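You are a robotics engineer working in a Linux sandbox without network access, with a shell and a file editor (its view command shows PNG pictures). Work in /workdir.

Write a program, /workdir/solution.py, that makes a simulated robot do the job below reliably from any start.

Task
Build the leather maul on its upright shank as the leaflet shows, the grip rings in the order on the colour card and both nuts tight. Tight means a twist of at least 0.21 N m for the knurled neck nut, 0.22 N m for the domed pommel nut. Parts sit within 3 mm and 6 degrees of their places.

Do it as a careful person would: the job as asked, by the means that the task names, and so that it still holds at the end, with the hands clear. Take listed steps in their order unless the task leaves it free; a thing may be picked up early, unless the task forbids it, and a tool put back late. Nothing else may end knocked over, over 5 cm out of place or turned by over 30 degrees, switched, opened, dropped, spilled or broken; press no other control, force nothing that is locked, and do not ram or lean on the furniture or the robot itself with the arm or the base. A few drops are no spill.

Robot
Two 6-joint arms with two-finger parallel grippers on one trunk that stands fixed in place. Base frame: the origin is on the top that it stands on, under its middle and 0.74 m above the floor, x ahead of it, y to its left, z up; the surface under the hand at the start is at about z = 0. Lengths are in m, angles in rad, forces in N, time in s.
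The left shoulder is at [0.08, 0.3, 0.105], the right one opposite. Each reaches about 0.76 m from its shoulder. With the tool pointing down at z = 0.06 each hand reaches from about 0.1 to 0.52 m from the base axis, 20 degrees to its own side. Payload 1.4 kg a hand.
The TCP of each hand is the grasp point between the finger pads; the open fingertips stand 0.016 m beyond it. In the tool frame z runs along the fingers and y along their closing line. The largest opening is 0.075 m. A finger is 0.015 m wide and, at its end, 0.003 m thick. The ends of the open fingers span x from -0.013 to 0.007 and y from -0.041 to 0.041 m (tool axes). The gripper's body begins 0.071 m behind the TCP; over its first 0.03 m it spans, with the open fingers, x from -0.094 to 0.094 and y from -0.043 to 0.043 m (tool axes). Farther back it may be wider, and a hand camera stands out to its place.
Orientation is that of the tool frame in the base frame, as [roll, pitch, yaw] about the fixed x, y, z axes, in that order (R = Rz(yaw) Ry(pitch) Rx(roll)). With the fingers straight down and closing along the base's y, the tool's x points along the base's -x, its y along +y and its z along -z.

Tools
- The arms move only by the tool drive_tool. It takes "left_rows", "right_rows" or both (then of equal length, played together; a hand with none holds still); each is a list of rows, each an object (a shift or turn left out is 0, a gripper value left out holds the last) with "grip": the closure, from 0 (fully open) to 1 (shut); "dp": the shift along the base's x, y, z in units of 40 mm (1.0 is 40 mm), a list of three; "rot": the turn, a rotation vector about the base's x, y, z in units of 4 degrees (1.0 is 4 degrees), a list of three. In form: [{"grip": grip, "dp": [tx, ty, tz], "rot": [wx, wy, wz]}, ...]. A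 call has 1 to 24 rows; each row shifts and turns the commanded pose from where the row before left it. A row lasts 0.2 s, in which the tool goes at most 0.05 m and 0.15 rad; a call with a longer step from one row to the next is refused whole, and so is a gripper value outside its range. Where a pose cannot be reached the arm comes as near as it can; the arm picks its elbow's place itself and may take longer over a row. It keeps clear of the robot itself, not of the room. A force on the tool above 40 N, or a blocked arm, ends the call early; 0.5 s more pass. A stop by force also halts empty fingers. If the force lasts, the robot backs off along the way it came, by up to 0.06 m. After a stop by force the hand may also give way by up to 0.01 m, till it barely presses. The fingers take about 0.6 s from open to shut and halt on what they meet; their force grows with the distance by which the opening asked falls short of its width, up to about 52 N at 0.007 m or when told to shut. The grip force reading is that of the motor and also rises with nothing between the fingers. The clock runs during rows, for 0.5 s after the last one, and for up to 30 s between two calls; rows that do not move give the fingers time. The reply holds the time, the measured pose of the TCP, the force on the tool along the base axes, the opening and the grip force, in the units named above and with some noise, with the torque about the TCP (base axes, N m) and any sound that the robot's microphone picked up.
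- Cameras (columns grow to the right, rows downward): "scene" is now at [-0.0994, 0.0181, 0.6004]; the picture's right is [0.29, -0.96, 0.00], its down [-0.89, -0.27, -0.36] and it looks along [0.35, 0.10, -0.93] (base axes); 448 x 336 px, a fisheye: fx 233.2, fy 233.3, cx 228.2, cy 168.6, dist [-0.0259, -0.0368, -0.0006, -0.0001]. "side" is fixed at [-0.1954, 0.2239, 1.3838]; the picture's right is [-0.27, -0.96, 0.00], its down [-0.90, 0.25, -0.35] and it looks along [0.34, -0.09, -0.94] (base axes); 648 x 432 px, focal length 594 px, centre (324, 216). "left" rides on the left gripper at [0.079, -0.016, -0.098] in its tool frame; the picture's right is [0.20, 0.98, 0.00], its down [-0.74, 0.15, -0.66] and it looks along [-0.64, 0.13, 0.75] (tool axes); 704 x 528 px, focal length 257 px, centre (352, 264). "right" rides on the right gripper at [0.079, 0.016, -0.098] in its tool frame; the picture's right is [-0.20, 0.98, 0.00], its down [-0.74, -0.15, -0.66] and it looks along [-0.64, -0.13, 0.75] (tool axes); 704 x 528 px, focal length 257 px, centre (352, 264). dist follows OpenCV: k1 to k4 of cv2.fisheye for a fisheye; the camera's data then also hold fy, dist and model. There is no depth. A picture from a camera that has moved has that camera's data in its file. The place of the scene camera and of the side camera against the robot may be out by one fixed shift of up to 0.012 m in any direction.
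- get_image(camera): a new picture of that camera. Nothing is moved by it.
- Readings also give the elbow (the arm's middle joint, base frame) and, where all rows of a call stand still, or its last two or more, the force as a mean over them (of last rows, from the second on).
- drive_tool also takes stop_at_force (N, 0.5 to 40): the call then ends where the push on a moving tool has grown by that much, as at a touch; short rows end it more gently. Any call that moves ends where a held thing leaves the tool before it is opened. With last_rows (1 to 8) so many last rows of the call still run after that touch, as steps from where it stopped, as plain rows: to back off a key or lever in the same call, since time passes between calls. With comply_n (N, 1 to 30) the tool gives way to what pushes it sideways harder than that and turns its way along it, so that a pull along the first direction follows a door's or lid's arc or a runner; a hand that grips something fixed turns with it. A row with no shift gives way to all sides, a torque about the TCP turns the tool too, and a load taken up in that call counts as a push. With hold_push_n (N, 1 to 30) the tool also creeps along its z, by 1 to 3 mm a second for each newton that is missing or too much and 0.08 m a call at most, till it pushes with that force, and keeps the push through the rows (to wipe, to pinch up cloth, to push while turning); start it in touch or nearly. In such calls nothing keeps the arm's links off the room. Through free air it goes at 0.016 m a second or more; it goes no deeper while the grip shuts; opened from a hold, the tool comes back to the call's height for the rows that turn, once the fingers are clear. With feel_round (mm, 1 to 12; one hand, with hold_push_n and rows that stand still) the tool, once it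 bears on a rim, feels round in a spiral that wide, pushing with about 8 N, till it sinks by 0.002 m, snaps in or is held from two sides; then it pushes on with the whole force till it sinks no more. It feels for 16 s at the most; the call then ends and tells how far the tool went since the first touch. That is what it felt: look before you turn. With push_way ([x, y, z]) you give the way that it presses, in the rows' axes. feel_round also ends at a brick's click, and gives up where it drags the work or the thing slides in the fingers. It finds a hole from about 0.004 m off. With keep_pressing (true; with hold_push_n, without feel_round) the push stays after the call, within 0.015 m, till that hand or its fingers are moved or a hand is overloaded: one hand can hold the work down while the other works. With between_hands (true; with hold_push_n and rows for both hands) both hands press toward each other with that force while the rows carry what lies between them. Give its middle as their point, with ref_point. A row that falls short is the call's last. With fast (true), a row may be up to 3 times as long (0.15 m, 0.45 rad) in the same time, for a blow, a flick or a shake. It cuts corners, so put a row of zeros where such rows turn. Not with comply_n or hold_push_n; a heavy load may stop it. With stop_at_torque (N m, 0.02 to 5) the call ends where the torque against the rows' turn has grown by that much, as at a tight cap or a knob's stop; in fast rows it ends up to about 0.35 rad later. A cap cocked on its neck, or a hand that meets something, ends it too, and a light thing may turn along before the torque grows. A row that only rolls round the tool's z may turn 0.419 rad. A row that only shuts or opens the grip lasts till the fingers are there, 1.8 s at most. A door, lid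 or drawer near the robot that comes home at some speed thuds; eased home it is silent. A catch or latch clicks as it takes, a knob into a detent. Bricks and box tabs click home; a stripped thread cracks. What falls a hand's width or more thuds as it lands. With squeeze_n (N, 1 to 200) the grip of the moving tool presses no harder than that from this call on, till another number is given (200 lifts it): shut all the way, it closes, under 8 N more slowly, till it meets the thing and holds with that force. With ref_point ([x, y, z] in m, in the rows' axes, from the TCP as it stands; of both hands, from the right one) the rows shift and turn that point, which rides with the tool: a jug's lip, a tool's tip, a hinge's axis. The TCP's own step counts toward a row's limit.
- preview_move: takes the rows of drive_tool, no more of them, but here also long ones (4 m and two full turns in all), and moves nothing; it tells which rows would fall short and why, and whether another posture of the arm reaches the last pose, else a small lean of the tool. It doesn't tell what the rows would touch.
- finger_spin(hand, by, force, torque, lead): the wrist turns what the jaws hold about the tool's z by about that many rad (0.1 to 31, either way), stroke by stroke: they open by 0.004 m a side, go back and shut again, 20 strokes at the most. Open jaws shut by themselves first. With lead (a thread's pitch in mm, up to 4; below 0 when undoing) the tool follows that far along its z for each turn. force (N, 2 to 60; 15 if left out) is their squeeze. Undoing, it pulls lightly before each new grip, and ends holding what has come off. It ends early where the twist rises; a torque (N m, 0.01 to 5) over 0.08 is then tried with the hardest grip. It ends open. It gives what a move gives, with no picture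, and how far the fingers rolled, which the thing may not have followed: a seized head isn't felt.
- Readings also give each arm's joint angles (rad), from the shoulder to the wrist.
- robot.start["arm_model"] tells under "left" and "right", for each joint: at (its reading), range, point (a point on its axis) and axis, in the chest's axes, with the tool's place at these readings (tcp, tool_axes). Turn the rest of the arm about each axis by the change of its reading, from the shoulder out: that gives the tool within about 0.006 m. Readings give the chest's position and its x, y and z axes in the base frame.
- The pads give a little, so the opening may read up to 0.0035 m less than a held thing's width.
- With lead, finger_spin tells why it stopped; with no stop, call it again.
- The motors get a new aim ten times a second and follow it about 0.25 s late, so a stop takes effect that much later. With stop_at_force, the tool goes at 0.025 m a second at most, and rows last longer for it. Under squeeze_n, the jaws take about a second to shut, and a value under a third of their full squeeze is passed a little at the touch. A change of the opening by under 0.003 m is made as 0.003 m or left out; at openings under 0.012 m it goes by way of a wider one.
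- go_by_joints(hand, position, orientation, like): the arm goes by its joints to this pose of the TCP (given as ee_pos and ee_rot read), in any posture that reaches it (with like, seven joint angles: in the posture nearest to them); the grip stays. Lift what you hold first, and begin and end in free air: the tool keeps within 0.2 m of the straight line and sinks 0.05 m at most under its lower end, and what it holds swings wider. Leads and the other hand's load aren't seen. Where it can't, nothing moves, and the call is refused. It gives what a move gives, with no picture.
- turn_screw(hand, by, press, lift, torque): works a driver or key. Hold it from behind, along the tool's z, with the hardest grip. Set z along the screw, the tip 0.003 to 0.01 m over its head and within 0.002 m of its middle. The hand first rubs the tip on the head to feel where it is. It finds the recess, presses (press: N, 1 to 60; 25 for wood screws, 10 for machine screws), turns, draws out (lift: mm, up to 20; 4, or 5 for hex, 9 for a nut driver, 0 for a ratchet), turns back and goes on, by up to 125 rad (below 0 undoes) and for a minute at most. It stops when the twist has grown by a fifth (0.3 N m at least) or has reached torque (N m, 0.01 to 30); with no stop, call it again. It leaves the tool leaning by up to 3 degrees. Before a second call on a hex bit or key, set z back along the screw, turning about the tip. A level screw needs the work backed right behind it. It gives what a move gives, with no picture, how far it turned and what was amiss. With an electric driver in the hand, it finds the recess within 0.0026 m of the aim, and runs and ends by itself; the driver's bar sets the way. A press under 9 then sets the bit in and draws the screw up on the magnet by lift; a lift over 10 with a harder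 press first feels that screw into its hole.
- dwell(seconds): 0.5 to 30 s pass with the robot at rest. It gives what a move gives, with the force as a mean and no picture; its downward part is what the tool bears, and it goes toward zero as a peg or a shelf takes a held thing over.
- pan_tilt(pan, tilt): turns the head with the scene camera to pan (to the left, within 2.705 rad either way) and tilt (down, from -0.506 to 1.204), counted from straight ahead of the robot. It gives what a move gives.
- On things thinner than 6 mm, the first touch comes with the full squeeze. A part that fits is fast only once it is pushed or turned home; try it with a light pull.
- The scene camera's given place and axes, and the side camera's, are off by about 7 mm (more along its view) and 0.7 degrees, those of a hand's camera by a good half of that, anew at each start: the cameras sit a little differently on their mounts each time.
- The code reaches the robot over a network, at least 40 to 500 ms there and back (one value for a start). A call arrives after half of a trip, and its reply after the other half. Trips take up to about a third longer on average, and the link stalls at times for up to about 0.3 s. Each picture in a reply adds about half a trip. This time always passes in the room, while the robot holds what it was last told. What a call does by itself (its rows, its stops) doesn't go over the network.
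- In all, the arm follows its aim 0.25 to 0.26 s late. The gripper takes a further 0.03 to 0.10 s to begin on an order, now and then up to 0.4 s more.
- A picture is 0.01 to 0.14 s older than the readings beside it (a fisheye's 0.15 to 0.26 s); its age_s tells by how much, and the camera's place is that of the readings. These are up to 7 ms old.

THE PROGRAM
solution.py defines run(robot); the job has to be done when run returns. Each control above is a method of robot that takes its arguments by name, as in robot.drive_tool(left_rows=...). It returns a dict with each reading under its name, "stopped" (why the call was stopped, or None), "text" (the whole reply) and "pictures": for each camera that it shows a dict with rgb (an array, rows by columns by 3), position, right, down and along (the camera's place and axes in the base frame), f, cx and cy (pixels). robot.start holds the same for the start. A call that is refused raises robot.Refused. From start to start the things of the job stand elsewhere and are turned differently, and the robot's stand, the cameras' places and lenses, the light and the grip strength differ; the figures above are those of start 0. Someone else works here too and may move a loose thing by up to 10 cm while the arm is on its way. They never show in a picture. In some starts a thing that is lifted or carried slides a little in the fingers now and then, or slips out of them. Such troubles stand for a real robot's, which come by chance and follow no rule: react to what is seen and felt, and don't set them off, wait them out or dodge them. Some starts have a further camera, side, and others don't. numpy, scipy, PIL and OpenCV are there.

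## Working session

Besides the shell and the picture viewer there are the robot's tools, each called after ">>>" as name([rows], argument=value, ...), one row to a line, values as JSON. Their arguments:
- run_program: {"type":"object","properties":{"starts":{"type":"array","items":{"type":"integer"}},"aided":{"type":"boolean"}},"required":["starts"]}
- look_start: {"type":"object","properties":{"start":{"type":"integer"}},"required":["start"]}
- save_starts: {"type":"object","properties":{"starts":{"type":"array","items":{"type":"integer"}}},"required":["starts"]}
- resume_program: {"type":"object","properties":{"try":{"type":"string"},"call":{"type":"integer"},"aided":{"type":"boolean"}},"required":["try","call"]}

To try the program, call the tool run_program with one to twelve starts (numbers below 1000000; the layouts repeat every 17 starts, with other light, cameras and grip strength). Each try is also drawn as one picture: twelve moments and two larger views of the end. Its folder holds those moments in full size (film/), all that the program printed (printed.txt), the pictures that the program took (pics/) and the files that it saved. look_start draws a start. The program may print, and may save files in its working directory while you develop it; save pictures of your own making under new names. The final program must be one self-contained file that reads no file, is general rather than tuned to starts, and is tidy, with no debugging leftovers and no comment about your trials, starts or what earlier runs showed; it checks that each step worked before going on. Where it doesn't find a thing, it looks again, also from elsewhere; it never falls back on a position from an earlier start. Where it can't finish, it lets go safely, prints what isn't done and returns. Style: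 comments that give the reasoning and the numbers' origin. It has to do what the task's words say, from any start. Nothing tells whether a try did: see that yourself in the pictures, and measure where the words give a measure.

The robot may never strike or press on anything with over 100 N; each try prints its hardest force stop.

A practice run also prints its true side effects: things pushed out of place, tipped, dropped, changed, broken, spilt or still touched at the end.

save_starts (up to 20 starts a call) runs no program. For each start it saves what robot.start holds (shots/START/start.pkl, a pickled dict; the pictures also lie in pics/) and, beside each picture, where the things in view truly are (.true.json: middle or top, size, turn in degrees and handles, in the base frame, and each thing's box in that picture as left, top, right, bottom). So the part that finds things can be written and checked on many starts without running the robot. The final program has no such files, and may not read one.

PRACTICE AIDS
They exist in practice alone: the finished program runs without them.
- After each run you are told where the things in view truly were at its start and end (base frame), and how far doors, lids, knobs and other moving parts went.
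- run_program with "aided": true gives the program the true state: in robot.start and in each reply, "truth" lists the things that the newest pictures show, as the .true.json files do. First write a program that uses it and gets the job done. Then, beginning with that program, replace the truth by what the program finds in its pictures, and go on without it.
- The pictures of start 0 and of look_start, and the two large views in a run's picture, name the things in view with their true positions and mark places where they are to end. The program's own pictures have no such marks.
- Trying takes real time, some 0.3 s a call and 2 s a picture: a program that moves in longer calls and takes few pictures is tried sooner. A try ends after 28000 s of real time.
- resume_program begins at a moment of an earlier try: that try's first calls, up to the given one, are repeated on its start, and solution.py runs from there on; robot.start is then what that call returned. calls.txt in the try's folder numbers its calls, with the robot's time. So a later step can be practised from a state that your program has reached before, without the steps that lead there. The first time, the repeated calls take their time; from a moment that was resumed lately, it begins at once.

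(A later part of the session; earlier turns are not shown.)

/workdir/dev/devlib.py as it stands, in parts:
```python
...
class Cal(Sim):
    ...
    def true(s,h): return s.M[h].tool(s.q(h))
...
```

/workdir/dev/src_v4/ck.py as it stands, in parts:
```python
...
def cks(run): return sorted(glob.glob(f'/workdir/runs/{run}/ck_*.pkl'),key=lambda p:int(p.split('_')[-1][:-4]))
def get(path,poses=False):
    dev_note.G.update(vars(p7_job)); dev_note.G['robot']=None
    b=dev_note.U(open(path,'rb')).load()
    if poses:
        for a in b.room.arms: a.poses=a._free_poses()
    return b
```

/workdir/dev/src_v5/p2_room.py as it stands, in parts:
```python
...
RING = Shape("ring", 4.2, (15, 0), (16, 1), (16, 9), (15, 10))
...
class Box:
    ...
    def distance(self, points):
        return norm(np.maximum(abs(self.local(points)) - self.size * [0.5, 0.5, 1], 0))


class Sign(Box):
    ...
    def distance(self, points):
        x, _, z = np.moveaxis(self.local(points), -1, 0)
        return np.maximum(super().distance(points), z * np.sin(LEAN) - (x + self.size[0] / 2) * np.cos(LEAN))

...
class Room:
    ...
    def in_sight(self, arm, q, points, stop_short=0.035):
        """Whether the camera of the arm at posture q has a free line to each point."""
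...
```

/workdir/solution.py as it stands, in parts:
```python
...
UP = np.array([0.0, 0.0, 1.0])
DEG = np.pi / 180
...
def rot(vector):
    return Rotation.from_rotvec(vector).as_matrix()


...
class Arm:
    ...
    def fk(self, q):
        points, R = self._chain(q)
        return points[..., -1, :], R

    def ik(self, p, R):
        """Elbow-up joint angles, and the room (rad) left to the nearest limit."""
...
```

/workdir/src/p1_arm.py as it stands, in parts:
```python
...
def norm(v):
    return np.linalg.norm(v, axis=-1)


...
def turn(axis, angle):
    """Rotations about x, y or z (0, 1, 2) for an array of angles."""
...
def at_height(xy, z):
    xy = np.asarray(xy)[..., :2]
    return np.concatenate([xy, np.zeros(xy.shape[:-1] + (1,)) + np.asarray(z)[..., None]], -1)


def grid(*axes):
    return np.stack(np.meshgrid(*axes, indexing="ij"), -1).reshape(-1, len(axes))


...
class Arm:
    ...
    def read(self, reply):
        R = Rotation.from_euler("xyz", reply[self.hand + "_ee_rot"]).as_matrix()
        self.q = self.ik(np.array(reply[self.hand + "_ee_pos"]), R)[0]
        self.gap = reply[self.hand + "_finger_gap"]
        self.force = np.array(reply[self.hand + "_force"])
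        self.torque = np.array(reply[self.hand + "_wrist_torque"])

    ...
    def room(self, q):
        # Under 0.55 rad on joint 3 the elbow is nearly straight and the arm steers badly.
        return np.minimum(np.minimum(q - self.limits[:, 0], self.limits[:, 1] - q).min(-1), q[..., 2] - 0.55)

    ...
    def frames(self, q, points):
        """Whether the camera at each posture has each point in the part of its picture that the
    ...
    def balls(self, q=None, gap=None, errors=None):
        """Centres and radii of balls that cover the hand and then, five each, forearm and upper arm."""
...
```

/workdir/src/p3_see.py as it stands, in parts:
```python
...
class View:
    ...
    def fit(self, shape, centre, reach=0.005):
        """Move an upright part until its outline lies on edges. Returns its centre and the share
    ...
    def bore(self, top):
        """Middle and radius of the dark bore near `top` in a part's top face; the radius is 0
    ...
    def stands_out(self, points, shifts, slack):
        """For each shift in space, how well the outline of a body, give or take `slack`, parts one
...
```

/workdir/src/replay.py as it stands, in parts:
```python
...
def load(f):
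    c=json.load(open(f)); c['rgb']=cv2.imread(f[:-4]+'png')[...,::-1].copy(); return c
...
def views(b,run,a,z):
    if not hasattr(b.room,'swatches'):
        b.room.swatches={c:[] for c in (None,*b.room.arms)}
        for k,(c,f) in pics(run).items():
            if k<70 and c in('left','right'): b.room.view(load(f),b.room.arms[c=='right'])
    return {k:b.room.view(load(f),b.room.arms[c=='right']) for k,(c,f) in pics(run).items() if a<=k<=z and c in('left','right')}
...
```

```bash
cd /workdir/src; cat p2_room.py; cat calls.py tr.py
```

```text
from p1_arm import *  # build


# ---------------------------------------------------------------------------- the things

class Shape:
    """A turned part, given by the radius of the bore in its top face and by its outline as
    (radius, height) pairs, all in mm."""

    def __init__(self, name, bore, *outline):
        self.name, self.bore = name, bore / 1000
        self.profile = np.array(outline) / 1000
        self.radius, self.height = self.profile.max(0)
        self.middle = self.height / 2
        # Fingertips go almost down to the table, but take the tall head above its middle.
        self.hold = 0.003 if self.height < 0.03 else 0.04
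        self.bulk = np.hypot(self.radius, self.height / 2)
        angle = np.linspace(0, 2 * np.pi, 48, endpoint=False)
        self.points = np.array([[r * np.cos(a), r * np.sin(a), z - self.middle]
                                for r, z in self.profile for a in angle])


# Sizes of the kit, measured in calibrated pictures.
HEAD = Shape("head", 6.2, (25, 0), (28, 3), (28, 57), (25, 60))
WIDE_WASHER = Shape("wide washer", 6, (22, 0), (23, 1), (23, 7), (22, 8))
NECK_NUT = Shape("neck nut", 5.6, (15.5, 0), (16.3, 1), (16.3, 13), (15.5, 14))
RING = Shape("ring", 4.2, (15, 0), (16, 1), (16, 9), (15, 10))
SMALL_WASHER = Shape("small washer", 4.2, (15, 0), (16, 1), (16, 7), (15, 8))
POMMEL = Shape("pommel nut", 0, (14, 0), (17, 4), (18, 10), (17, 15), (14, 19), (7, 22))
# On its side the head has to be pinched at the height of its axis.
LYING_HEAD = Shape("head", 6.2, *HEAD.profile * 1000)
LYING_HEAD.hold = 0.022
# The leaflet's order, from the bottom up.
ORDER = [HEAD, WIDE_WASHER, NECK_NUT] + [RING] * 9 + [SMALL_WASHER, POMMEL]
PLATE = np.array([0.09, 0.12, 0.008])    # the board under the socket
SOCKET_TOP = 0.020
SEATS = SOCKET_TOP + np.cumsum([0] + [shape.height for shape in ORDER])
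TIP = 0.211                              # height of the shank's upper end
ROD = 0.004                              # radius of its upper half
LEAN = 30 * DEG                          # card and leaflet lean back by this
ARMS_APART = 0.04                        # the robot itself keeps its arms this far apart


class Box:
    """An upright box. `size` is along its heading, across it, and up."""

    def __init__(self, xy, yaw, size):
        self.xy, self.yaw, self.size = np.array(xy, float), yaw, np.array(size)

    def local(self, points):
        return (points - at_height(self.xy, 0)) @ turn(2, self.yaw)

    def distance(self, points):
        return norm(np.maximum(abs(self.local(points)) - self.size * [0.5, 0.5, 1], 0))


class Sign(Box):
    """Card or leaflet: a sheet that leans back over its foot and faces against its heading."""

    def distance(self, points):
        x, _, z = np.moveaxis(self.local(points), -1, 0)
        return np.maximum(super().distance(points), z * np.sin(LEAN) - (x + self.size[0] / 2) * np.cos(LEAN))

    def face(self, right, up):
        """Points of the sheet, counted from the middle of its lower edge."""
        local = np.stack(np.broadcast_arrays(up * np.sin(LEAN) - self.size[0] / 2, -right, up * np.cos(LEAN)), -1)
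        return at_height(self.xy, 0) + local @ turn(2, self.yaw).T


CARD_SIZE = (0.100, 0.200, 0.135)
LEAFLET_SIZE = (0.193, 0.420, 0.265)
# The card's nine colour stripes, from number 1 at the head end: 0.064 wide, 0.01 high.
STRIPES = 0.0305 + 0.01137 * np.arange(9)
STRIPE_MIDDLE = 0.004


class Room:
    """What is known to stand on the table, and how far points are from it."""

    def __init__(self, start):
        self.arms = [Arm(start, hand) for hand in ("left", "right")]
        self.things = []
        self.card = self.leaflet = self.plate = None
        self.base_plates = [Box(arm.foot[:2], 0, (0.072, 0.2, 0.006)) for arm in self.arms]
        self.guarded = [Box(arm.foot[:2], 0, (0.075, 0.215, 0.06)) for arm in self.arms]
        self.built = SOCKET_TOP           # how high the shank is filled
        self.jostled = False              # whether it may have been left leaning
        # Until the survey is done, the head's camera and each arm can be 25 mm out.
        self.doubt = 0.04

    def other(self, arm):
        return self.arms[arm is self.arms[0]]

    def posts(self, skip=None):
        """Upright cylinders as x, y, radius, top."""
        posts = [(-0.02, 0, 0.06, 0.25), (-0.07, 0, 0.06, 0.7)]      # the head's mast leans back
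        posts += [(*thing.xy, thing.shape.radius, thing.shape.height) for thing in self.things if thing is not skip]
        if self.plate and skip is not self.plate:
            # The socket, then head, grip and rod with the 2 to 3 mm that they can lean.
            steps = (0.033, SOCKET_TOP), (0.03, min(self.built, SEATS[2])), (0.019, self.built), (ROD + 0.003, TIP)
            posts += [(*self.plate.xy, *step) for step in steps]
        return np.array(posts)

    def distance(self, points, skip=None):
        """Distance to all but the table top and the arms."""
        under = self.plate if skip in self.things and self.floor(skip.xy, skip.shape) else None
        return np.minimum(cylinder_distance(points, self.posts(skip)), self.box_distance(points, under))

    def box_distance(self, points, skip=None):
        boxes = (self.card, self.leaflet, self.plate, *self.base_plates)
        return np.min([box.distance(points) for box in boxes if box not in (None, skip)], 0)

    def floor(self, xy, shape):
        """How much the plate raises a part at xy: 5 mm if it leans on the edge, 8 mm if on top."""
        return 0.006 * (self.plate.distance(at_height(xy, 0)) < shape.radius - 0.005)

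    def arm_distance(self, points, arm):
        centres, radii = arm.balls()
        nearest = (cdist(points.reshape(-1, 3), centres) - radii).min(1).reshape(points.shape[:-1])
        return np.minimum(nearest, base_distance(points, arm.true_foot()))

    def guard_distance(self, arm, q, gap):
        """For each ball of the hand, the distance to where the robot refuses to take it: near the
        feet, the shoulder and the upper arm. It goes by its readings; the sizes are from preview_move."""
        centres = arm.balls(q, gap, 0 * arm.errors)[0]
        hand, upper_arm = centres[..., :-10, :], centres[..., -5:, :]
        shoulder = arm.foot + turn(2, q[..., :1]) @ [0.033, 0, 0.105]
        return np.min([norm(hand - shoulder) - 0.042, norm(hand[..., None, :] - upper_arm[..., None, :, :]).min(-1) - 0.032,
                       *(box.distance(hand) for box in self.guarded), base_distance(hand, arm.foot)], 0)

    def clearance(self, arm, q, gap=None, touching=None, alone=False):
        """Free space around the arm at postures q. With `touching`, fingers and load may meet
        that thing and the table; with `alone`, all of the other arm but its base is taken to be away."""
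        centres, radii = arm.balls(q, gap)
        hand = len(radii) - 10
        free = np.minimum(self.distance(centres) - self.doubt, centres[..., 2])
        if touching:
            working = list(range(2 * len(FINGER_BALLS))) + [hand - 1] * bool(arm.load)
            free[..., working] = self.distance(centres[..., working, :], touching)
        other = self.other(arm)
        apart = base_distance(centres, other.true_foot()) if alone else self.arm_distance(centres, other)
        free = np.minimum(free, apart - ARMS_APART)
        free[..., :hand] = np.minimum(free[..., :hand], self.guard_distance(arm, q, gap))
        return (free - radii).min(-1)

    def in_sight(self, arm, q, points, stop_short=0.035):
        """Whether the camera of the arm at posture q has a free line to each point."""
        eye = arm.camera(q)[0]
        rays = points - eye
        samples = eye + np.linspace(0.02, norm(rays) - stop_short, 40)[..., None] * unit(rays)
        free = np.minimum(self.distance(samples), self.arm_distance(samples, self.other(arm)))
        return np.minimum(free, base_distance(samples, arm.true_foot())).min(0) > 0


def cylinder_distance(points, posts):
    flat = points.reshape(-1, 3)
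    beside = np.maximum(cdist(flat[:, :2], posts[:, :2]) - posts[:, 2], 0)
    above = np.maximum(flat[:, 2:] - posts[:, 3], 0)
    return np.sqrt((beside * beside + above * above).min(1)).reshape(points.shape[:-1])


def base_distance(points, foot):
    return cylinder_distance(points, np.array([[*foot[:2], 0.055, 0.155]]))
import sys,pickle,numpy as np
run,a,b=sys.argv[1],int(sys.argv[2]),int(sys.argv[3]); key=sys.argv[4] if len(sys.argv)>4 else 'zzz'
log=pickle.load(open(f'/workdir/runs/{run}/log.pkl','rb'))
for i in range(a,b+1):
    n,kw,r=log[i]; h='left' if 'left_rows' in kw else 'right'; rows=kw.get(h+'_rows') or []
    P=[(t['centre'],t['tilt']) for t in r.get('truth') or [] if key in t['name']]
    if n=='drive_tool': print(i,h[0],len(rows),rows[0].get('grip',''),r[h+'_ee_pos'],r[h+'_ee_rot'],r[h+'_finger_gap'],r[h+'_force'],P[:2],(r['stopped'] or '')[:30])
    else: print(i,n,P[:2])
import sys,pickle
log=pickle.load(open(f'/workdir/runs/{sys.argv[1]}/log.pkl','rb')); last=None
for i,(n,kw,r) in enumerate(log):
    T=r.get('truth') or []
    h=[(t['centre'],t.get('tilt')) for t in (T.values() if isinstance(T,dict) else T) if sys.argv[2] in t['name']]
    if h and h!=last: print(i,h); last=h
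```

```bash
cd /workdir/src; cat chk.py moved.py| head -40; ls ../runs/048_start204 | head -20; grep -n "TROUBLE\|fallen\|stray\|topple\|relay\|thud" ../runs/048_start204/notes.txt | cut -c1-170 | head -50
```

```text
# summary of dev runs: python3 chk.py PREFIX
import sys,glob,pickle,re,os,numpy as np
for d in sorted(glob.glob(f'/workdir/runs/{sys.argv[1]}_*')):
    if not os.path.exists(d+'/notes.txt'): print(d,'no notes'); continue
    L=open(d+'/notes.txt').read().split('\n')
    print('==',d.split('/')[-1],L[-2][:14])
    for l in L:
        if re.search(r'TROUBLE|caught|straighten|press home|fallen|stray|topple|relay|Traceback|   ! |leant',l): print('  ',l[:int(sys.argv[2]) if len(sys.argv)>2 else 130])
import sys,pickle,numpy as np
for run in sys.argv[1:]:
    log=pickle.load(open(f'/workdir/runs/{run}/log.pkl','rb')); seen=[]; print(run)
    for i,(n,kw,r) in enumerate(log):
        for t in r.get('truth') or []:
            c=np.array(t['centre'])
            if c[2]<t['size'][2]/2+.002 and not any(np.linalg.norm(c-s)<.012 for s in seen):
                seen.append(c)
                if i>55: print('  ',i,t['name'],c,t['tilt'])
calls.txt
ck_103.pkl
ck_1048.pkl
ck_1049.pkl
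ck_1181.pkl
ck_1182.pkl
ck_1287.pkl
ck_140.pkl
ck_1401.pkl
ck_141.pkl
ck_1523.pkl
ck_1641.pkl
ck_1761.pkl
ck_1879.pkl
ck_195.pkl
ck_1992.pkl
ck_2106.pkl
ck_2216.pkl
ck_2334.pkl
ck_2445.pkl
48:[217s #103] TROUBLE the left arm was stopped (injected: the held thing left the tool)
158:[707s #358] TROUBLE the right arm was stopped (injected: the held thing left the tool)
216:[882s #454]    ! drive_tool heard: thud
218:[885s #455] TROUBLE the right arm was stopped (injected: the held thing left the tool)
240:[1021s #511] TROUBLE the ring is not on the shank
290:[1276s #606] stray 0.411 [ 0.26 -0.01]
296:[1302s #618] fallen 5 0.236 [0.23 0.05 0.02] [-0.97  0.26  0.  ]
363:[1627s #748] stray 0.387 [ 0.52 -0.48]
369:[1654s #761]    ! drive_tool heard: thud
371:[1656s #762] TROUBLE the left arm was stopped (injected: the held thing left the tool)
421:[1937s #863] stray 0.318 [0.48 0.47]
427:[1968s #875] fallen 5 0.582 [0.37 0.06 0.01] [0. 0. 1.]
434:[2003s #891] TROUBLE the right arm was stopped (injected: the held thing left the tool)
484:[2284s #996] stray 0.38 [0.48 0.47]
490:[2316s #1009] fallen 5 0.668 [0.37 0.05 0.01] [0. 0. 1.]
563:[2671s #1152] stray 0.373 [0.48 0.47]
630:[3002s #1280] stray 0.367 [0.48 0.47]
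633:[3019s #1287] TROUBLE the fingers did not close on the ring
683:[3296s #1385] stray 0.309 [0.53 0.36]
689:[3330s #1398] fallen 5 0.091 [ 0.07 -0.22  0.02] [1. 0. 0.]
691:[3343s #1401] TROUBLE the right arm finds no free way
741:[3634s #1506] stray 0.363 [0.48 0.47]
747:[3672s #1520] fallen 5 0.08 [ 0.05 -0.21  0.02] [0. 1. 0.]
749:[3685s #1523] TROUBLE the right arm finds no free way
799:[3973s #1625] stray 0.323 [0.48 0.47]
805:[4007s #1638] fallen 5 0.084 [ 0.05 -0.21  0.02] [0. 1. 0.]
807:[4020s #1641] TROUBLE the right arm finds no free way
857:[4308s #1744] stray 0.333 [0.48 0.47]
863:[4348s #1758] fallen 5 0.09 [ 0.05 -0.21  0.02] [0. 1. 0.]
865:[4361s #1761] TROUBLE the right arm finds no free way
915:[4645s #1863] stray 0.31 [0.48 0.47]
921:[4676s #1876] fallen 5 0.084 [ 0.06 -0.22  0.01] [0. 0. 1.]
923:[4689s #1879] TROUBLE the right arm finds no free way
973:[4960s #1977] stray 0.375 [0.48 0.47]
979:[4989s #1989] fallen 5 0.086 [ 0.07 -0.22  0.02] [1. 0. 0.]
981:[5002s #1992] TROUBLE the right arm finds no free way
1031:[5272s #2090] stray 0.239 [ 0.26 -0.01]
1037:[5304s #2103] fallen 5 0.1 [ 0.07 -0.22  0.02] [1. 0. 0.]
1039:[5317s #2106] TROUBLE the right arm finds no free way
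1089:[5576s #2200] stray 0.335 [0.48 0.47]
1095:[5607s #2213] fallen 5 0.097 [ 0.07 -0.22  0.02] [1. 0. 0.]
1097:[5621s #2216] TROUBLE the right arm finds no free way
1147:[5913s #2318] stray 0.37 [0.48 0.47]
1153:[5946s #2331] fallen 5 0.093 [ 0.05 -0.21  0.02] [0. 1. 0.]
1155:[5946s #2331] relay [-0.07 -0.1 ] [ 0.14 -0.1 ] [206.5  -35.    -1.85 -35.  ]
1156:[5959s #2334] TROUBLE the right arm finds no free way
1206:[6224s #2428] stray 0.304 [0.48 0.47]
1212:[6263s #2442] fallen 5 0.093 [ 0.05 -0.21  0.02] [0. 1. 0.]
1214:[6263s #2442] relay [-0.07 -0.1 ] [ 0.14 -0.1 ] [206.5  -35.    -1.85 -35.  ]
1215:[6276s #2445] TROUBLE the right arm finds no free way
```

```bash
cd /workdir/src; sed -n '205,245p;288,300p;364,372p;424,436p;488,494p;630,636p' ../runs/048_start204/notes.txt | grep -v "scan\|assign " | cut -c1-190; python3 moved.py 048_start204 | head -30
```

```text
[845s #434] let go 0
[847s #435] checkpoint on
[847s #436]    rise 24.5 0.652 this view 24.5 0.652
[854s #439]    rise 0.0 0.707 this view 0.5 0.86
[854s #439] checkpoint 5
[854s #439] assigned [1. 2. 6. 1. 1. 2. 1. 1. 0.]
[854s #439] plan 5 ring [ 0.24 -0.08] 1.0 right
[868s #448] take ring right 50 30 off [0.33 0.84 1.53] map [-0.67  0.3 ]
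[871s #450] gap 30.4
[876s #451] carry [3, 8, 5] 0.042
[880s #453] INJECT row 2 of 6
[882s #454]    ! drive_tool heard: thud
[885s #455] INJECTED at [0.27 0.05 0.25]
[885s #455] TROUBLE the right arm was stopped (injected: the held thing left the tool)
[885s #455] checkpoint 5
[888s #457] let go 0
[896s #460] close in left 55.0 [   5.98 -104.02]
[912s #466] straighten 7.6
[922s #469] straighten 7.6
[933s #473] straighten 7.6
[936s #475] let go 2
[938s #476] checkpoint on
[940s #478]    rise -8.5 0.646 this view -8.5 0.646
[946s #480]    rise -9.5 0.663 this view -10.5 0.815
[953s #483]    rise -9.5 0.737 this view -9.5 0.886
[956s #485]    rise -9.5 0.755 this view -10.0 0.832
[956s #485] close in left 50.0 [   5.98 -104.02]
[978s #493] straighten 7.6
[988s #496] straighten 7.6
[998s #499] straighten 7.6
[1001s #501] let go 2
[1004s #504]    rise -8.5 0.667 this view -8.5 0.667
[1011s #506]    rise -10.0 0.633 this view -10.5 0.812
[1017s #509]    rise -10.0 0.707 this view -9.5 0.88
[1021s #511]    rise -10.0 0.732 this view -10.0 0.807
[1021s #511] TROUBLE the ring is not on the shank
[1021s #511] checkpoint 5
[1276s #606] stray 0.411 [ 0.26 -0.01]
[1302s #618] fallen 5 0.236 [0.23 0.05 0.02] [-0.97  0.26  0.  ]
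[1302s #618] plan 5 ring [0.12 0.18] 0.215 left
[1315s #625] take ring left -28 25 off [ 0.14 -0.13 -0.71] map [-0.64  0.07]
[1319s #627] gap 30.7
[1319s #627] carry [8, 8, 4] 0.013
[1627s #748] plan 6 ring [0.47 0.01] 0.903 left
[1646s #757] take ring left -42 35 off [-0.1   0.25  0.54] map [0.36 0.29]
[1649s #759] gap 30.4
[1649s #759] carry [5, 8, 5] 0.012
[1651s #760] INJECT row 7 of 8
[1654s #761]    ! drive_tool heard: thud
[1656s #762] INJECTED at [0.37 0.06 0.26]
[1656s #762] TROUBLE the left arm was stopped (injected: the held thing left the tool)
[1656s #762] checkpoint 6
[1968s #875] fallen 5 0.582 [0.37 0.06 0.01] [0. 0. 1.]
[1968s #875] plan 6 ring [0.37 0.06] 0.741 right
[1996s #887] take ring right 105 35 off [-0.01  0.42  1.05] map [-0.02  0.16]
[1999s #889] gap 30.7
[1999s #889] carry [8, 8, 5] 0.019
[1999s #889] INJECT row 3 of 8
[2003s #891] INJECTED at [0.38 0.07 0.07]
[2003s #891] TROUBLE the right arm was stopped (injected: the held thing left the tool)
[2003s #891] checkpoint 6
[2316s #1009] fallen 5 0.668 [0.37 0.05 0.01] [0. 0. 1.]
[2316s #1009] plan 6 ring [0.37 0.05] 0.769 right
[2342s #1020] take ring right 69 35 off [-0.44  0.19  1.1 ] map [0.13 0.44]
[2345s #1022] gap 30.4
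[2345s #1022] carry [3, 9, 5] 0.014
[3002s #1280] stray 0.367 [0.48 0.47]
[3002s #1280] plan 8 ring [ 0.01 -0.14] 0.69 right
[3017s #1286] take ring right 31 30 off [-0.64  0.54  2.98] map [-0.88 -2.94]
[3019s #1287] TROUBLE the fingers did not close on the ring
[3019s #1287] checkpoint 8
048_start204
   102 wide brass washer [0.222 0.234 0.004] 0
   357 leather grip ring [ 0.277 -0.235  0.005] 0
   761 leather grip ring [0.382 0.059 0.005] 0
   1285 leather grip ring [-0.052 -0.104  0.005] 0
```

```bash
cd /workdir/src; export OMP_NUM_THREADS=1; python3 calls.py 048_start204 1279 1290 | cut -c1-200; cat crops.py; ls ../runs/048_start204/pics | grep -v json | awk -F_ '$1>1270 && $1<1300' | tr '\n' ' '; ls ../runs/048_start204/ | grep -v ck_; cat ../runs/048_start204/printed.txt | head -12
```

```text
1279 r 21  [0.4161, -0.1259, 0.1479] [-3.11, 0.421, 2.691] 0.0749 [-0.7, 0.2, 0.4] [] 
1280 get_image []
1281 r 1 0.36 [0.4173, -0.1248, 0.1473] [-3.107, 0.424, 2.688] 0.0502 [0.3, 0.3, 0.1] [] 
1282 r 19  [0.1302, -0.141, 0.1297] [-2.911, 0.708, -2.571] 0.0469 [0.5, 0.1, 0.7] [] 
1283 r 8  [-0.0096, -0.1349, 0.0806] [3.044, 0.515, -2.65] 0.0469 [0.5, 0.6, 0.2] [] 
1284 get_image []
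1285 r 4  [-0.0091, -0.1345, 0.0444] [3.053, 0.503, -2.65] 0.0469 [0.2, -0.6, 0.4] [] 
1286 r 5  [-0.0101, -0.1322, 0.023] [3.051, 0.503, -2.649] 0.0469 [-0.4, -0.4, 4.4] [] 
1287 r 1 1.0 [-0.0111, -0.1312, 0.0229] [3.04, 0.501, -2.656] 0.0 [-2.1, -2.2, 4.5] [] 
1288 l 1 0.0 [0.2038, 0.3699, 0.2783] [3.108, 0.819, -2.694] 0.0749 [0.2, 0.5, -1.0] [] 
1289 r 1 0.36 [-0.007, -0.1366, 0.0232] [3.068, 0.506, -2.639] 0.0482 [-0.3, -2.7, 6.2] [] 
1290 r 7  [-0.0137, -0.1282, 0.0745] [3.026, 0.501, -2.665] 0.0482 [0.8, 0.5, 0.5] [] 
# python3 crops.py RUN x y first last [n]
import sys,json,glob,os,cv2,numpy as np
run=sys.argv[1]; P=np.array([float(sys.argv[2]),float(sys.argv[3]),0.005+0.025*(len(sys.argv)>7)]); a,b=int(sys.argv[4]),int(sys.argv[5]); n=int(sys.argv[6]) if len(sys.argv)>6 else 12
fs=sorted(glob.glob(f'/workdir/runs/{run}/pics/*.json'),key=lambda f:int(os.path.basename(f).split('_')[0]))
out=[]
for f in fs:
    k=int(os.path.basename(f).split('_')[0])
    if not a<=k<=b or 'scene' in f or 'side' in f: continue
    c=json.load(open(f)); R=np.array([c['right'],c['down'],c['along']]); l=R@(P-c['position'])
    if l[2]<0.05 or np.linalg.norm(l)>0.45: continue
    u,v=c['cx']+c['f']*l[0]/l[2],c['cy']+c['f']*l[1]/l[2]
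    if not(20<u<684 and 20<v<400): continue
    im=cv2.imread(f[:-4]+'png'); s=c['f']*0.075/l[2]
    M=np.array([[120/s,0,120-u*120/s],[0,120/s,120-v*120/s]]); t=cv2.warpAffine(im,M,(240,240),flags=cv2.INTER_CUBIC)
    cv2.putText(t,os.path.basename(f)[:-5],(3,14),0,.5,(0,0,255),1); out.append(t)
out=out[:n]; print(len(out),'ok')
while len(out)%4: out.append(np.zeros_like(out[0]))
cv2.imwrite('/workdir/view/a.png',np.vstack([np.hstack(out[i:i+4]) for i in range(0,len(out),4)]))
1272_left.png 1274_left.png 1278_scene.png 1281_scene.png 1284_scene.png 1287_left.png 1291_right.png 1294_right.png 1296_right.png 1299_left.png calls.txt
dumps.pkl
film
film.png
log.pkl
notes.txt
pics
printed.txt
solution.py
Trying again: the left arm was stopped (injected: the held thing left the tool).
Trying again: the right arm was stopped (injected: the held thing left the tool).
Trying again: the right arm was stopped (injected: the held thing left the tool).
Trying again: the ring is not on the shank.
Trying again: the left arm was stopped (injected: the held thing left the tool).
Trying again: the right arm was stopped (injected: the held thing left the tool).
Trying again: the fingers did not close on the ring.
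Trying again: the right arm finds no free way.
Trying again: the right arm finds no free way.
Trying again: the right arm finds no free way.
Trying again: the right arm finds no free way.
Trying again: the right arm finds no free way.
```

```bash
cd /workdir/src; export OMP_NUM_THREADS=1; python3 - <<'EOF' | cut -c1-200 | head -40
import pickle,numpy as np
log=pickle.load(open('/workdir/runs/048_start204/log.pkl','rb')); last=None
for i,(n,kw,r) in enumerate(log):
    h=[(t['name'][:18],t['centre']) for t in r.get('truth') or [] if t['centre'][0]<0.08 and -0.25<t['centre'][1]<0.05 and 'ring' in t['name']]
    if h and h!=last: print(i,n,kw.get('camera'),h); last=h
for i in range(1276,1290): print(i,log[i][0],log[i][1].get('camera'),log[i][2]['clock'])
EOF
grep -n "" ../runs/048_start204/calls.txt | sed -n '1284,1298p' | cut -c1-120
```

```text
0 start None [('leather grip ring', [0.024, -0.145, 0.005])]
1285 drive_tool None [('leather grip ring', [-0.052, -0.104, 0.005])]
1284:1284 3012.7 s get_image
1285:1285 3014.8 s drive_tool
1286:1286 3016.6 s drive_tool
1287:1287 3019.3 s drive_tool
1288:1288 3020.4 s drive_tool
1289:1289 3021.9 s drive_tool
1290:1290 3024.1 s drive_tool
1291:1291 3027.1 s drive_tool
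1292:1292 3030.3 s drive_tool
1293:1293 3036.2 s drive_tool
1294:1294 3038.4 s drive_tool
1295:1295 3038.8 s get_image
1296:1296 3041.8 s drive_tool
1297:1297 3042.2 s get_image
1298:1298 3048.3 s drive_toolTraceback (most recent call last):
  File "<stdin>", line 6, in <module>
KeyError: 'clock'
```

```bash
cd /workdir/src; export OMP_NUM_THREADS=1; sed -n '634,692p' ../runs/048_start204/notes.txt | grep -v "assign " | cut -c1-150 | tail -14; cat ck.py; python3 - <<'EOF' | cut -c1-200 | head -40
import pickle,numpy as np
log=pickle.load(open('/workdir/runs/048_start204/log.pkl','rb')); last=None
for i,(n,kw,r) in enumerate(log):
    h=[(t['centre'],t.get('turn')) for t in r.get('truth') or [] if 'leaflet' in t['name']]
    if h and h!=last: print(i,n,kw.get('camera'),h); last=h
EOF
python3 crops.py 048_start204 0.27 0.006 520 640 12
```

```text
[3269s #1376] scan left 5
[3281s #1380] scan right 5
[3286s #1382] scan right 5
[3296s #1385] scan left 5
[3296s #1385] stray 0.309 [0.53 0.36]
[3305s #1388] scan left 5
[3308s #1390] scan left 5
[3322s #1394] scan right 5
[3326s #1396] scan right 5
[3330s #1398] scan right 5
[3330s #1398] fallen 5 0.091 [ 0.07 -0.22  0.02] [1. 0. 0.]
[3330s #1398] plan 8 ring [-0.07 -0.1 ] 0.823 right
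[3343s #1401] TROUBLE the right arm finds no free way
[3343s #1401] checkpoint 8
import sys,glob,pickle
import p7_job,dev_note
from p7_job import *
def cks(run): return sorted(glob.glob(f'/workdir/runs/{run}/ck_*.pkl'),key=lambda p:int(p.split('_')[-1][:-4]))
def get(path,poses=False):
    dev_note.G.update(vars(p7_job)); dev_note.G['robot']=None
    b=dev_note.U(open(path,'rb')).load()
    if poses:
        for a in b.room.arms: a.poses=a._free_poses()
    return b
0 start None [([0.521, -0.262, 0.133], None)]
1142 drive_tool None [([0.523, -0.261, 0.133], None)]
11 ok
```

View /workdir/view/a.png

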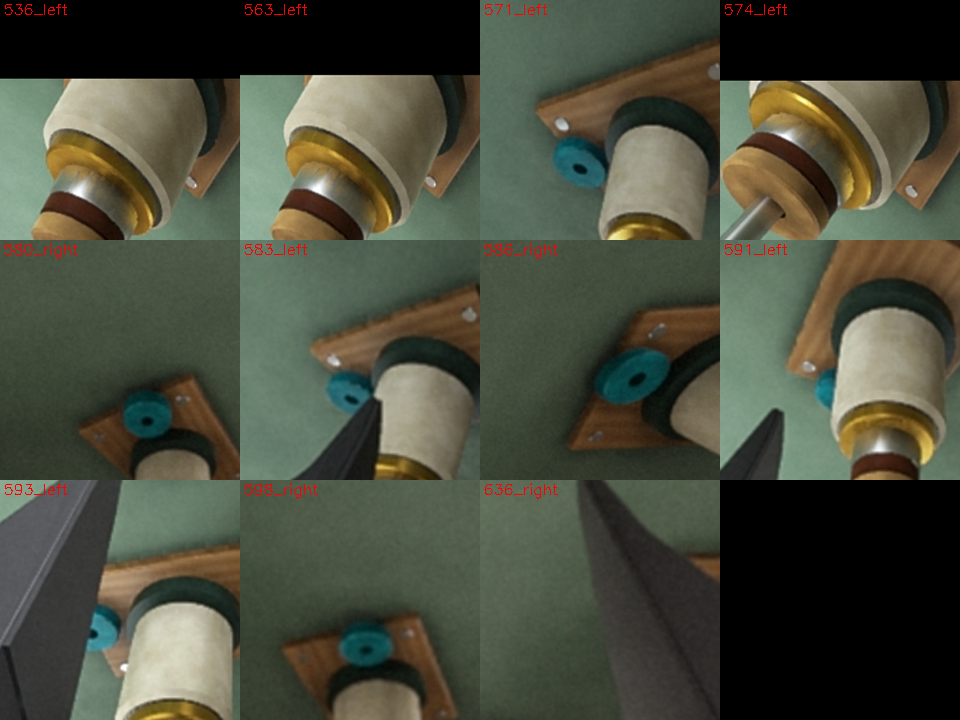

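```bash
cd /workdir/src; python3 calls.py 048_start204 1132 1146 | cut -c1-170; grep -n "#11[34][0-9]\]" ../runs/048_start204/notes.txt | cut -c1-120
```

```text
1132 l 24  [0.2377, -0.0422, 0.2862] [-3.07, 0.677, 1.672] 0.0479 [1.9, -1.4, 2.3] [] 
1133 l 11  [0.1126, -0.1369, 0.2533] [-3.014, 0.684, 1.22] 0.0479 [-0.5, 0.3, -1.0] [] 
1134 get_image []
1135 l 24  [0.2584, 0.3144, 0.2979] [3.122, 0.773, -3.124] 0.0479 [0.5, -0.7, 1.7] [] 
1136 l 10  [0.203, 0.3682, 0.2802] [3.123, 0.835, -2.688] 0.0479 [-0.4, -0.5, 0.5] [] 
1137 r 20  [0.1561, -0.4097, 0.148] [3.056, 0.319, 1.18] 0.0749 [0.6, 0.6, -0.3] [] 
1138 get_image []
1139 r 24  [0.345, -0.4913, 0.1425] [-3.133, 0.278, -2.73] 0.0749 [-1.6, -0.4, -0.2] [] 
1140 r 10  [0.4096, -0.4981, 0.1203] [-3.04, 0.349, -2.224] 0.0749 [0.2, -0.6, -0.8] [] 
1141 get_image []
1142 r 19  [0.4091, -0.1027, 0.1657] [3.092, 0.471, 2.705] 0.0749 [0.6, -0.1, 0.8] [] 
1143 get_image []
1144 r 21  [0.2104, -0.3663, 0.287] [3.107, 0.866, 2.688] 0.0749 [-0.1, 0.4, 0.7] [] 
1145 l 19  [0.443, 0.1874, 0.1636] [2.979, 0.586, -2.574] 0.0479 [-0.6, 0.7, -0.2] [] 
1146 get_image []
550:[2615s #1134] scan left 9
551:[2615s #1134] assign [ 5.  2. 25.  2.  3.  2.  1.]
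552:[2630s #1138] scan right 9
553:[2630s #1138] assign [ 5.  2. 25.  2.  3.  2.  1.]
554:[2639s #1141] scan right 7
555:[2639s #1141] assign [ 5.  2. 25.  2.  3.  2.  1.]
556:[2645s #1143] scan right 6
557:[2645s #1143] assign [ 5.  2. 25.  2.  3.  2.  1.]
558:[2656s #1146] scan left 6
559:[2656s #1146] assign [ 5.  2. 25.  2.  3.  2.  1.]
560:[2662s #1149] scan left 6
561:[2662s #1149] assign [ 5.  2. 25.  2.  3.  2.  1.]
```

```bash
cd /workdir/src; export OMP_NUM_THREADS=1; cat t36.py; cat > t53.py <<'EOF'
from replay import *
from ck import get,cks
np.set_printoptions(precision=3,suppress=True)
run='048_start204'
b=get(f'/workdir/runs/{run}/ck_1049.pkl'); room=b.room
log=pickle.load(open(f'/workdir/runs/{run}/log.pkl','rb'))
T=[t for t in log[0][2]['truth'] if 'leaflet' in t['name']][0]; print(T)
print(room.leaflet.xy,room.leaflet.yaw/DEG)
arm=room.arms[1]
for i in (1139,1140,1142):
    j=i-1
    while 'right_ee_pos' not in log[j][2]: j-=1
    arm.read(log[j][2]); p,R=arm.fk(arm.q)
    out=[]
    for row in log[i][1]['right_rows']:
        p=p+0.04*np.array(row.get('dp',[0,0,0])); R=rot(np.array(row.get('rot',[0,0,0]))*4*DEG)@R
        q=arm.ik(p,R)[0]; c,r=arm.balls(q); d=room.leaflet.distance(c)-r
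        out.append((round(d.min()*1e3),int(d.argmin())))
    print(i,out,len(r))
EOF
python3 t53.py | cut -c1-400
```

```text
from ck import *
np.set_printoptions(precision=3,suppress=True,linewidth=200)
b=get(cks('031_start62')[-1]); room=b.room
log=pickle.load(open('/workdir/runs/031_start62/log.pkl','rb'))
print(len(log), log[0][0])
print([a.errors[9:12] for a in room.arms])
for n,kw,r in log:
    pass
for i,(n,kw,r) in enumerate(log):
    if i in (114,116,117,118,119,136,137,138,139,152,153,154,155):
        arm=room.arms[0]; arm.read(r); arm.load=None; room.arms[1].read(r)
        c,rad=arm.balls(); c0,_=arm.balls(errors=0*arm.errors)
        o=room.arms[1]
        print(i,n,round(arm.gap,3),'true tip',c[0],c[5],'read',c0[0],c0[5],'box',(room.guarded[1].distance(c0)-rad)[:17].min().round(3),(room.guarded[1].distance(c0)-rad)[:17].argmin(),'cyl',(room.base_distance(c0,o)-rad).min().round(3), 'arm',(room.arm_distance(c0,o)-rad).min().round(3),(room.arm_distance(c0,o)-rad).argmin(), o.q, r['text'][-200:] if 'leant' in r['text'] else '')
{'name': 'leaflet', 'centre': [0.521, -0.262, 0.133], 'size': [0.42, 0.193, 0.265], 'yaw': -91.0, 'tilt': 0, 'foot_top_z': [0.0, 0.265]}
[ 0.508 -0.265] -1.0913481812015682
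1139 [(258, 0), (257, 0), (255, 0), (253, 0), (251, 0), (248, 0), (245, 0), (242, 0), (238, 0), (234, 0), (230, 0), (224, 4), (217, 4), (210, 4), (203, 4), (196, 4), (189, 4), (182, 4), (174, 14), (162, 14), (148, 9), (130, 9), (113, 9), (98, 9)] 32
1140 [(88, 9), (74, 5), (61, 5), (50, 5), (41, 5), (34, 5), (32, 5), (32, 5), (31, 5), (31, 5)] 32
1142 [(29, 5), (25, 5), (24, 5), (23, 5), (22, 9), (21, 9), (22, 9), (26, 9), (33, 9), (42, 14), (49, 14), (52, 0), (54, 0), (57, 0), (60, 0), (63, 0), (65, 0), (66, 0), (66, 0)] 32
```

```bash
cd /workdir/src; export OMP_NUM_THREADS=1; cat > t54.py <<'EOF'
from ck import *
import os
np.set_printoptions(precision=1,suppress=True,linewidth=200)
for run in sorted(os.listdir('../runs')):
    if run<'044' or not cks(run) or not os.path.exists(f'../runs/{run}/log.pkl'): continue
    b=get(cks(run)[0]); room=b.room
    log=pickle.load(open(f'/workdir/runs/{run}/log.pkl','rb'))
    T={}
    for n,kw,r in log[:70]:
        for t in r.get('truth') or []: T.setdefault(t['name'],t)
    f=lambda k:[t for n,t in T.items() if k in n][0]
    off=room.plate.xy-f('shank')['centre'][:2]
    s=f'{run} off {off*1e3}'
    for box,k in((room.leaflet,'leaflet'),(room.card,'card')):
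        t=f(k); d=(box.xy-t['centre'][:2]-off)@turn(2,box.yaw)[:2,:2]
        s+=f' | {k} {d*1e3} yaw {(box.yaw/DEG-t["yaw"])%90-(90 if (box.yaw/DEG-t["yaw"])%90>45 else 0):.1f}'
    # any shifts
    mv={}
    for i,(n,kw,r) in enumerate(log):
        for t in r.get('truth') or []:
            if t['name'] in T and any(k in t['name'] for k in('leaflet','card')) and norm(np.array(t['centre'])-T[t['name']]['centre'])>0.0005: mv.setdefault(t['name'],i)
    print(s,mv)
EOF
python3 t54.py | cut -c1-200;  python3 - <<'EOF'
import pickle
log=pickle.load(open('/workdir/runs/048_start204/log.pkl','rb'))
for i in range(1130,1146): print(i,log[i][0],[t['centre'] for t in log[i][2].get('truth') or [] if 'leaflet' in t['name']])
EOF
```

```text
044_start155 off [-5.   0.3] | leaflet [-0.3  1. ] yaw 0.0 | card [-2.1  2.5] yaw 0.2 {}
044_start170 off [-13.3  -6. ] | leaflet [-4.6 -1.8] yaw -0.6 | card [1.2 0.7] yaw 1.0 {}
044_start171 off [-13.3  -1.3] | leaflet [-1.7  2.3] yaw 0.5 | card [0.3 1.5] yaw 0.7 {}
044_start173 off [-1.3 -2.3] | leaflet [-0.7  1.3] yaw 0.0 | card [-1.7  2.9] yaw 0.9 {}
044_start174 off [-6. -8.] | leaflet [-2.9 -2.7] yaw -1.1 | card [-1.3 -1.4] yaw 0.5 {}
044_start175 off [ 3.3 -1.7] | leaflet [-0.3  0.3] yaw -0.5 | card [-3.2  2. ] yaw 0.8 {}
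045_start176 off [-2.   2.7] | leaflet [-2.   1.3] yaw 0.0 | card [-2.1  3.5] yaw 0.4 {}
045_start177 off [4. 1.] | leaflet [-0.1  1.3] yaw -0.1 | card [-2.2  2.1] yaw 0.6 {}
045_start178 off [-5.3  2.3] | leaflet [-0.3 -3.3] yaw -0.5 | card [-1.3  1.7] yaw 0.6 {}
045_start179 off [4.  2.3] | leaflet [0.4 2.7] yaw 0.4 | card [-4.   3.4] yaw 2.1 {}
045_start180 off [-5.3  1. ] | leaflet [0.3 0.3] yaw -0.5 | card [-4.5  2.1] yaw 1.0 {}
045_start181 off [-8.3  1. ] | leaflet [-0.6 -3. ] yaw -0.3 | card [-2.   2.8] yaw 0.6 {}
045_start182 off [ 4.3 -3. ] | leaflet [-3.  -1.6] yaw -0.4 | card [-0.7 -1. ] yaw 0.1 {}
045_start183 off [0.7 0.3] | leaflet [0.3 0.7] yaw 0.1 | card [-3.7  2.8] yaw 0.9 {}
045_start184 off [-6.  0.] | leaflet [-2.3  1. ] yaw 0.2 | card [-3.5  0.4] yaw 1.1 {}
045_start185 off [-5.  -2.7] | leaflet [-4.3 -1.1] yaw -0.7 | card [0. 0.] yaw 0.3 {}
045_start186 off [9.3 1.7] | leaflet [ 2.4 -4.6] yaw -0.5 | card [-1.4  0.6] yaw 0.8 {}
048_start199 off [1. 1.] | leaflet [-0.4 -1.7] yaw -0.4 | card [-2.2  1.5] yaw 1.2 {}
048_start200 off [-11.3  -1.7] | leaflet [-1.8 -1.9] yaw -0.6 | card [-0.3  0.7] yaw 0.5 {}
048_start201 off [-2.3 -3. ] | leaflet [-2.3 -1.7] yaw -0.4 | card [-1.4  0.1] yaw 0.6 {'colour card': 316}
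048_start202 off [ 4.3 -5.3] | leaflet [0.3 1. ] yaw -0.4 | card [-1.3  3.2] yaw 1.3 {}
048_start203 off [ 3.3 -1. ] | leaflet [-2.  -2.7] yaw -0.7 | card [-0.2 -1.4] yaw -0.4 {}
048_start204 off [-11.   -1.7] | leaflet [-2.3 -1. ] yaw -0.1 | card [0.9 1.6] yaw 1.0 {'leaflet': 1142}
1130 drive_tool [[0.521, -0.262, 0.133]]
1131 drive_tool [[0.521, -0.262, 0.133]]
1132 drive_tool [[0.521, -0.262, 0.133]]
1133 drive_tool [[0.521, -0.262, 0.133]]
1134 get_image [[0.521, -0.262, 0.133]]
1135 drive_tool []
1136 drive_tool [[0.521, -0.262, 0.133]]
1137 drive_tool []
1138 get_image []
1139 drive_tool [[0.521, -0.262, 0.133]]
1140 drive_tool [[0.521, -0.262, 0.133]]
1141 get_image [[0.521, -0.262, 0.133]]
1142 drive_tool [[0.523, -0.261, 0.133]]
1143 get_image [[0.523, -0.261, 0.133]]
1144 drive_tool [[0.523, -0.261, 0.133]]
1145 drive_tool []
```

View /workdir/runs/048_start204/film.png

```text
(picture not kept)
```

```bash
cd /workdir/src; export OMP_NUM_THREADS=1; python3 - <<'EOF'
import glob,json,numpy as np
P=[]
for s in range(17):
    seen={}
    for f in glob.glob(f'/workdir/shots/{s}/pics/*.true.json'):
        T=json.load(open(f)); T=T['things'] if isinstance(T,dict) and 'things' in T else T
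        for t in T:
            c=t.get('centre') or t.get('middle')
            if c and not any(k in t['name'] for k in ('card','leaflet','shank')): seen[tuple(c)]=t['name']
    A=np.array(list(seen)); P.append(A)
    print(s,len(A),A[:,0].min(),A[:,0].max(),A[:,1].min(),A[:,1].max())
EOF
```

```text
0 14 0.024 0.48 -0.277 0.388
1 14 0.104 0.391 -0.369 0.266
2 14 0.133 0.472 -0.321 0.36
3 14 0.101 0.496 -0.286 0.337
4 14 0.144 0.452 -0.076 0.477
5 14 0.128 0.442 -0.249 0.417
6 14 0.06 0.418 -0.329 0.344
7 14 0.116 0.539 -0.289 0.362
8 14 0.083 0.539 -0.526 0.121
9 14 0.135 0.456 -0.382 0.26
10 14 0.132 0.51 -0.092 0.363
11 14 0.158 0.502 -0.326 0.349
12 14 0.138 0.533 -0.323 0.327
13 14 0.139 0.464 -0.566 0.17
14 14 0.137 0.513 -0.039 0.575
15 14 0.167 0.464 -0.262 0.313
16 14 0.142 0.441 -0.505 0.195
```

```bash
cd /workdir/src; export OMP_NUM_THREADS=1; ls ../runs/048_start204/ck_* | sed 's/.*ck_//' | sort -n | tr '\n' ' '; ls ../runs/048_start204/pics | grep -v json | sort -n | awk -F_ '$1>600 && $1<640' | tr '\n' ' '; cat > t55.py <<'EOF'
from replay import *
from ck import get,cks
np.set_printoptions(precision=3,suppress=True)
run='048_start204'
b=get(f'/workdir/runs/{run}/ck_511.pkl'); room=b.room
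print(room.plate.xy,room.plate.yaw/DEG,b.lost_at)
V=views(b,run,515,625)
c=at_height(np.array([0.27,0.006])+room.plate.xy-[0.28,0.06],0.013)
for k,v in V.items():
    if not v.arm.frames(v.q,c[None])[0][0]: print(k,'-'); continue
    sh=at_height(0.001*grid(*[np.arange(-8,9)]*2),0)
    s=v.stands_out(c+RING.points,sh,0.0028)
    print(k,v.arm.hand,round(norm(v.p-c),2),'sight',room.in_sight(v.arm,v.q,c[None],0.02),'score',s.max().round(2),sh[s.argmax()]*1e3,'fit',v.fit(RING,c)[1].round(2),'bore',round(v.bore(c+UP*.005)[1]*1e3,1))
EOF
python3 t55.py | cut -c1-200
```

```text
45.pkl 89.pkl 90.pkl 103.pkl 140.pkl 141.pkl 195.pkl 347.pkl 358.pkl 395.pkl 396.pkl 435.pkl 439.pkl 455.pkl 476.pkl 511.pkl 649.pkl 650.pkl 762.pkl 891.pkl 1048.pkl 1049.pkl 1181.pkl 1182.pkl 1287.pkl 1401.pkl 1523.pkl 1641.pkl 1761.pkl 1879.pkl 1992.pkl 2106.pkl 2216.pkl 2334.pkl 2445.pkl 2555.pkl 2673.pkl 2789.pkl 2901.pkl 3021.pkl 3137.pkl 602_left.png 606_scene.png 609_scene.png 612_scene.png 614_right.png 617_right.png 620_left.png 622_left.png 626_right.png 630_left.png 633_left.png 636_right.png [0.268 0.06 ] -0.6366197723675814 [0.268 0.06 ]
530 -
532 -
536 left 0.29 sight [False] score 0.26 [6. 3. 0.] fit 0.21 bore 0.0
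538 -
558 -
560 -
563 left 0.29 sight [False] score 0.24 [4. 7. 0.] fit 0.25 bore 0.0
565 -
571 left 0.33 sight [ True] score 0.84 [-1.  0.  0.] fit 0.9 bore 4.1
574 left 0.3 sight [False] score 0.27 [-6. -1.  0.] fit 0.38 bore 7.0
580 right 0.3 sight [ True] score 0.83 [-1. -2.  0.] fit 0.66 bore 3.9
583 -
586 right 0.33 sight [ True] score 0.71 [-2. -1.  0.] fit 0.68 bore 4.1
588 -
591 -
593 -
598 -
602 -
614 -
617 right 0.38 sight [ True] score 0.62 [-2. -1.  0.] fit 0.76 bore 4.0
620 -
622 -
```

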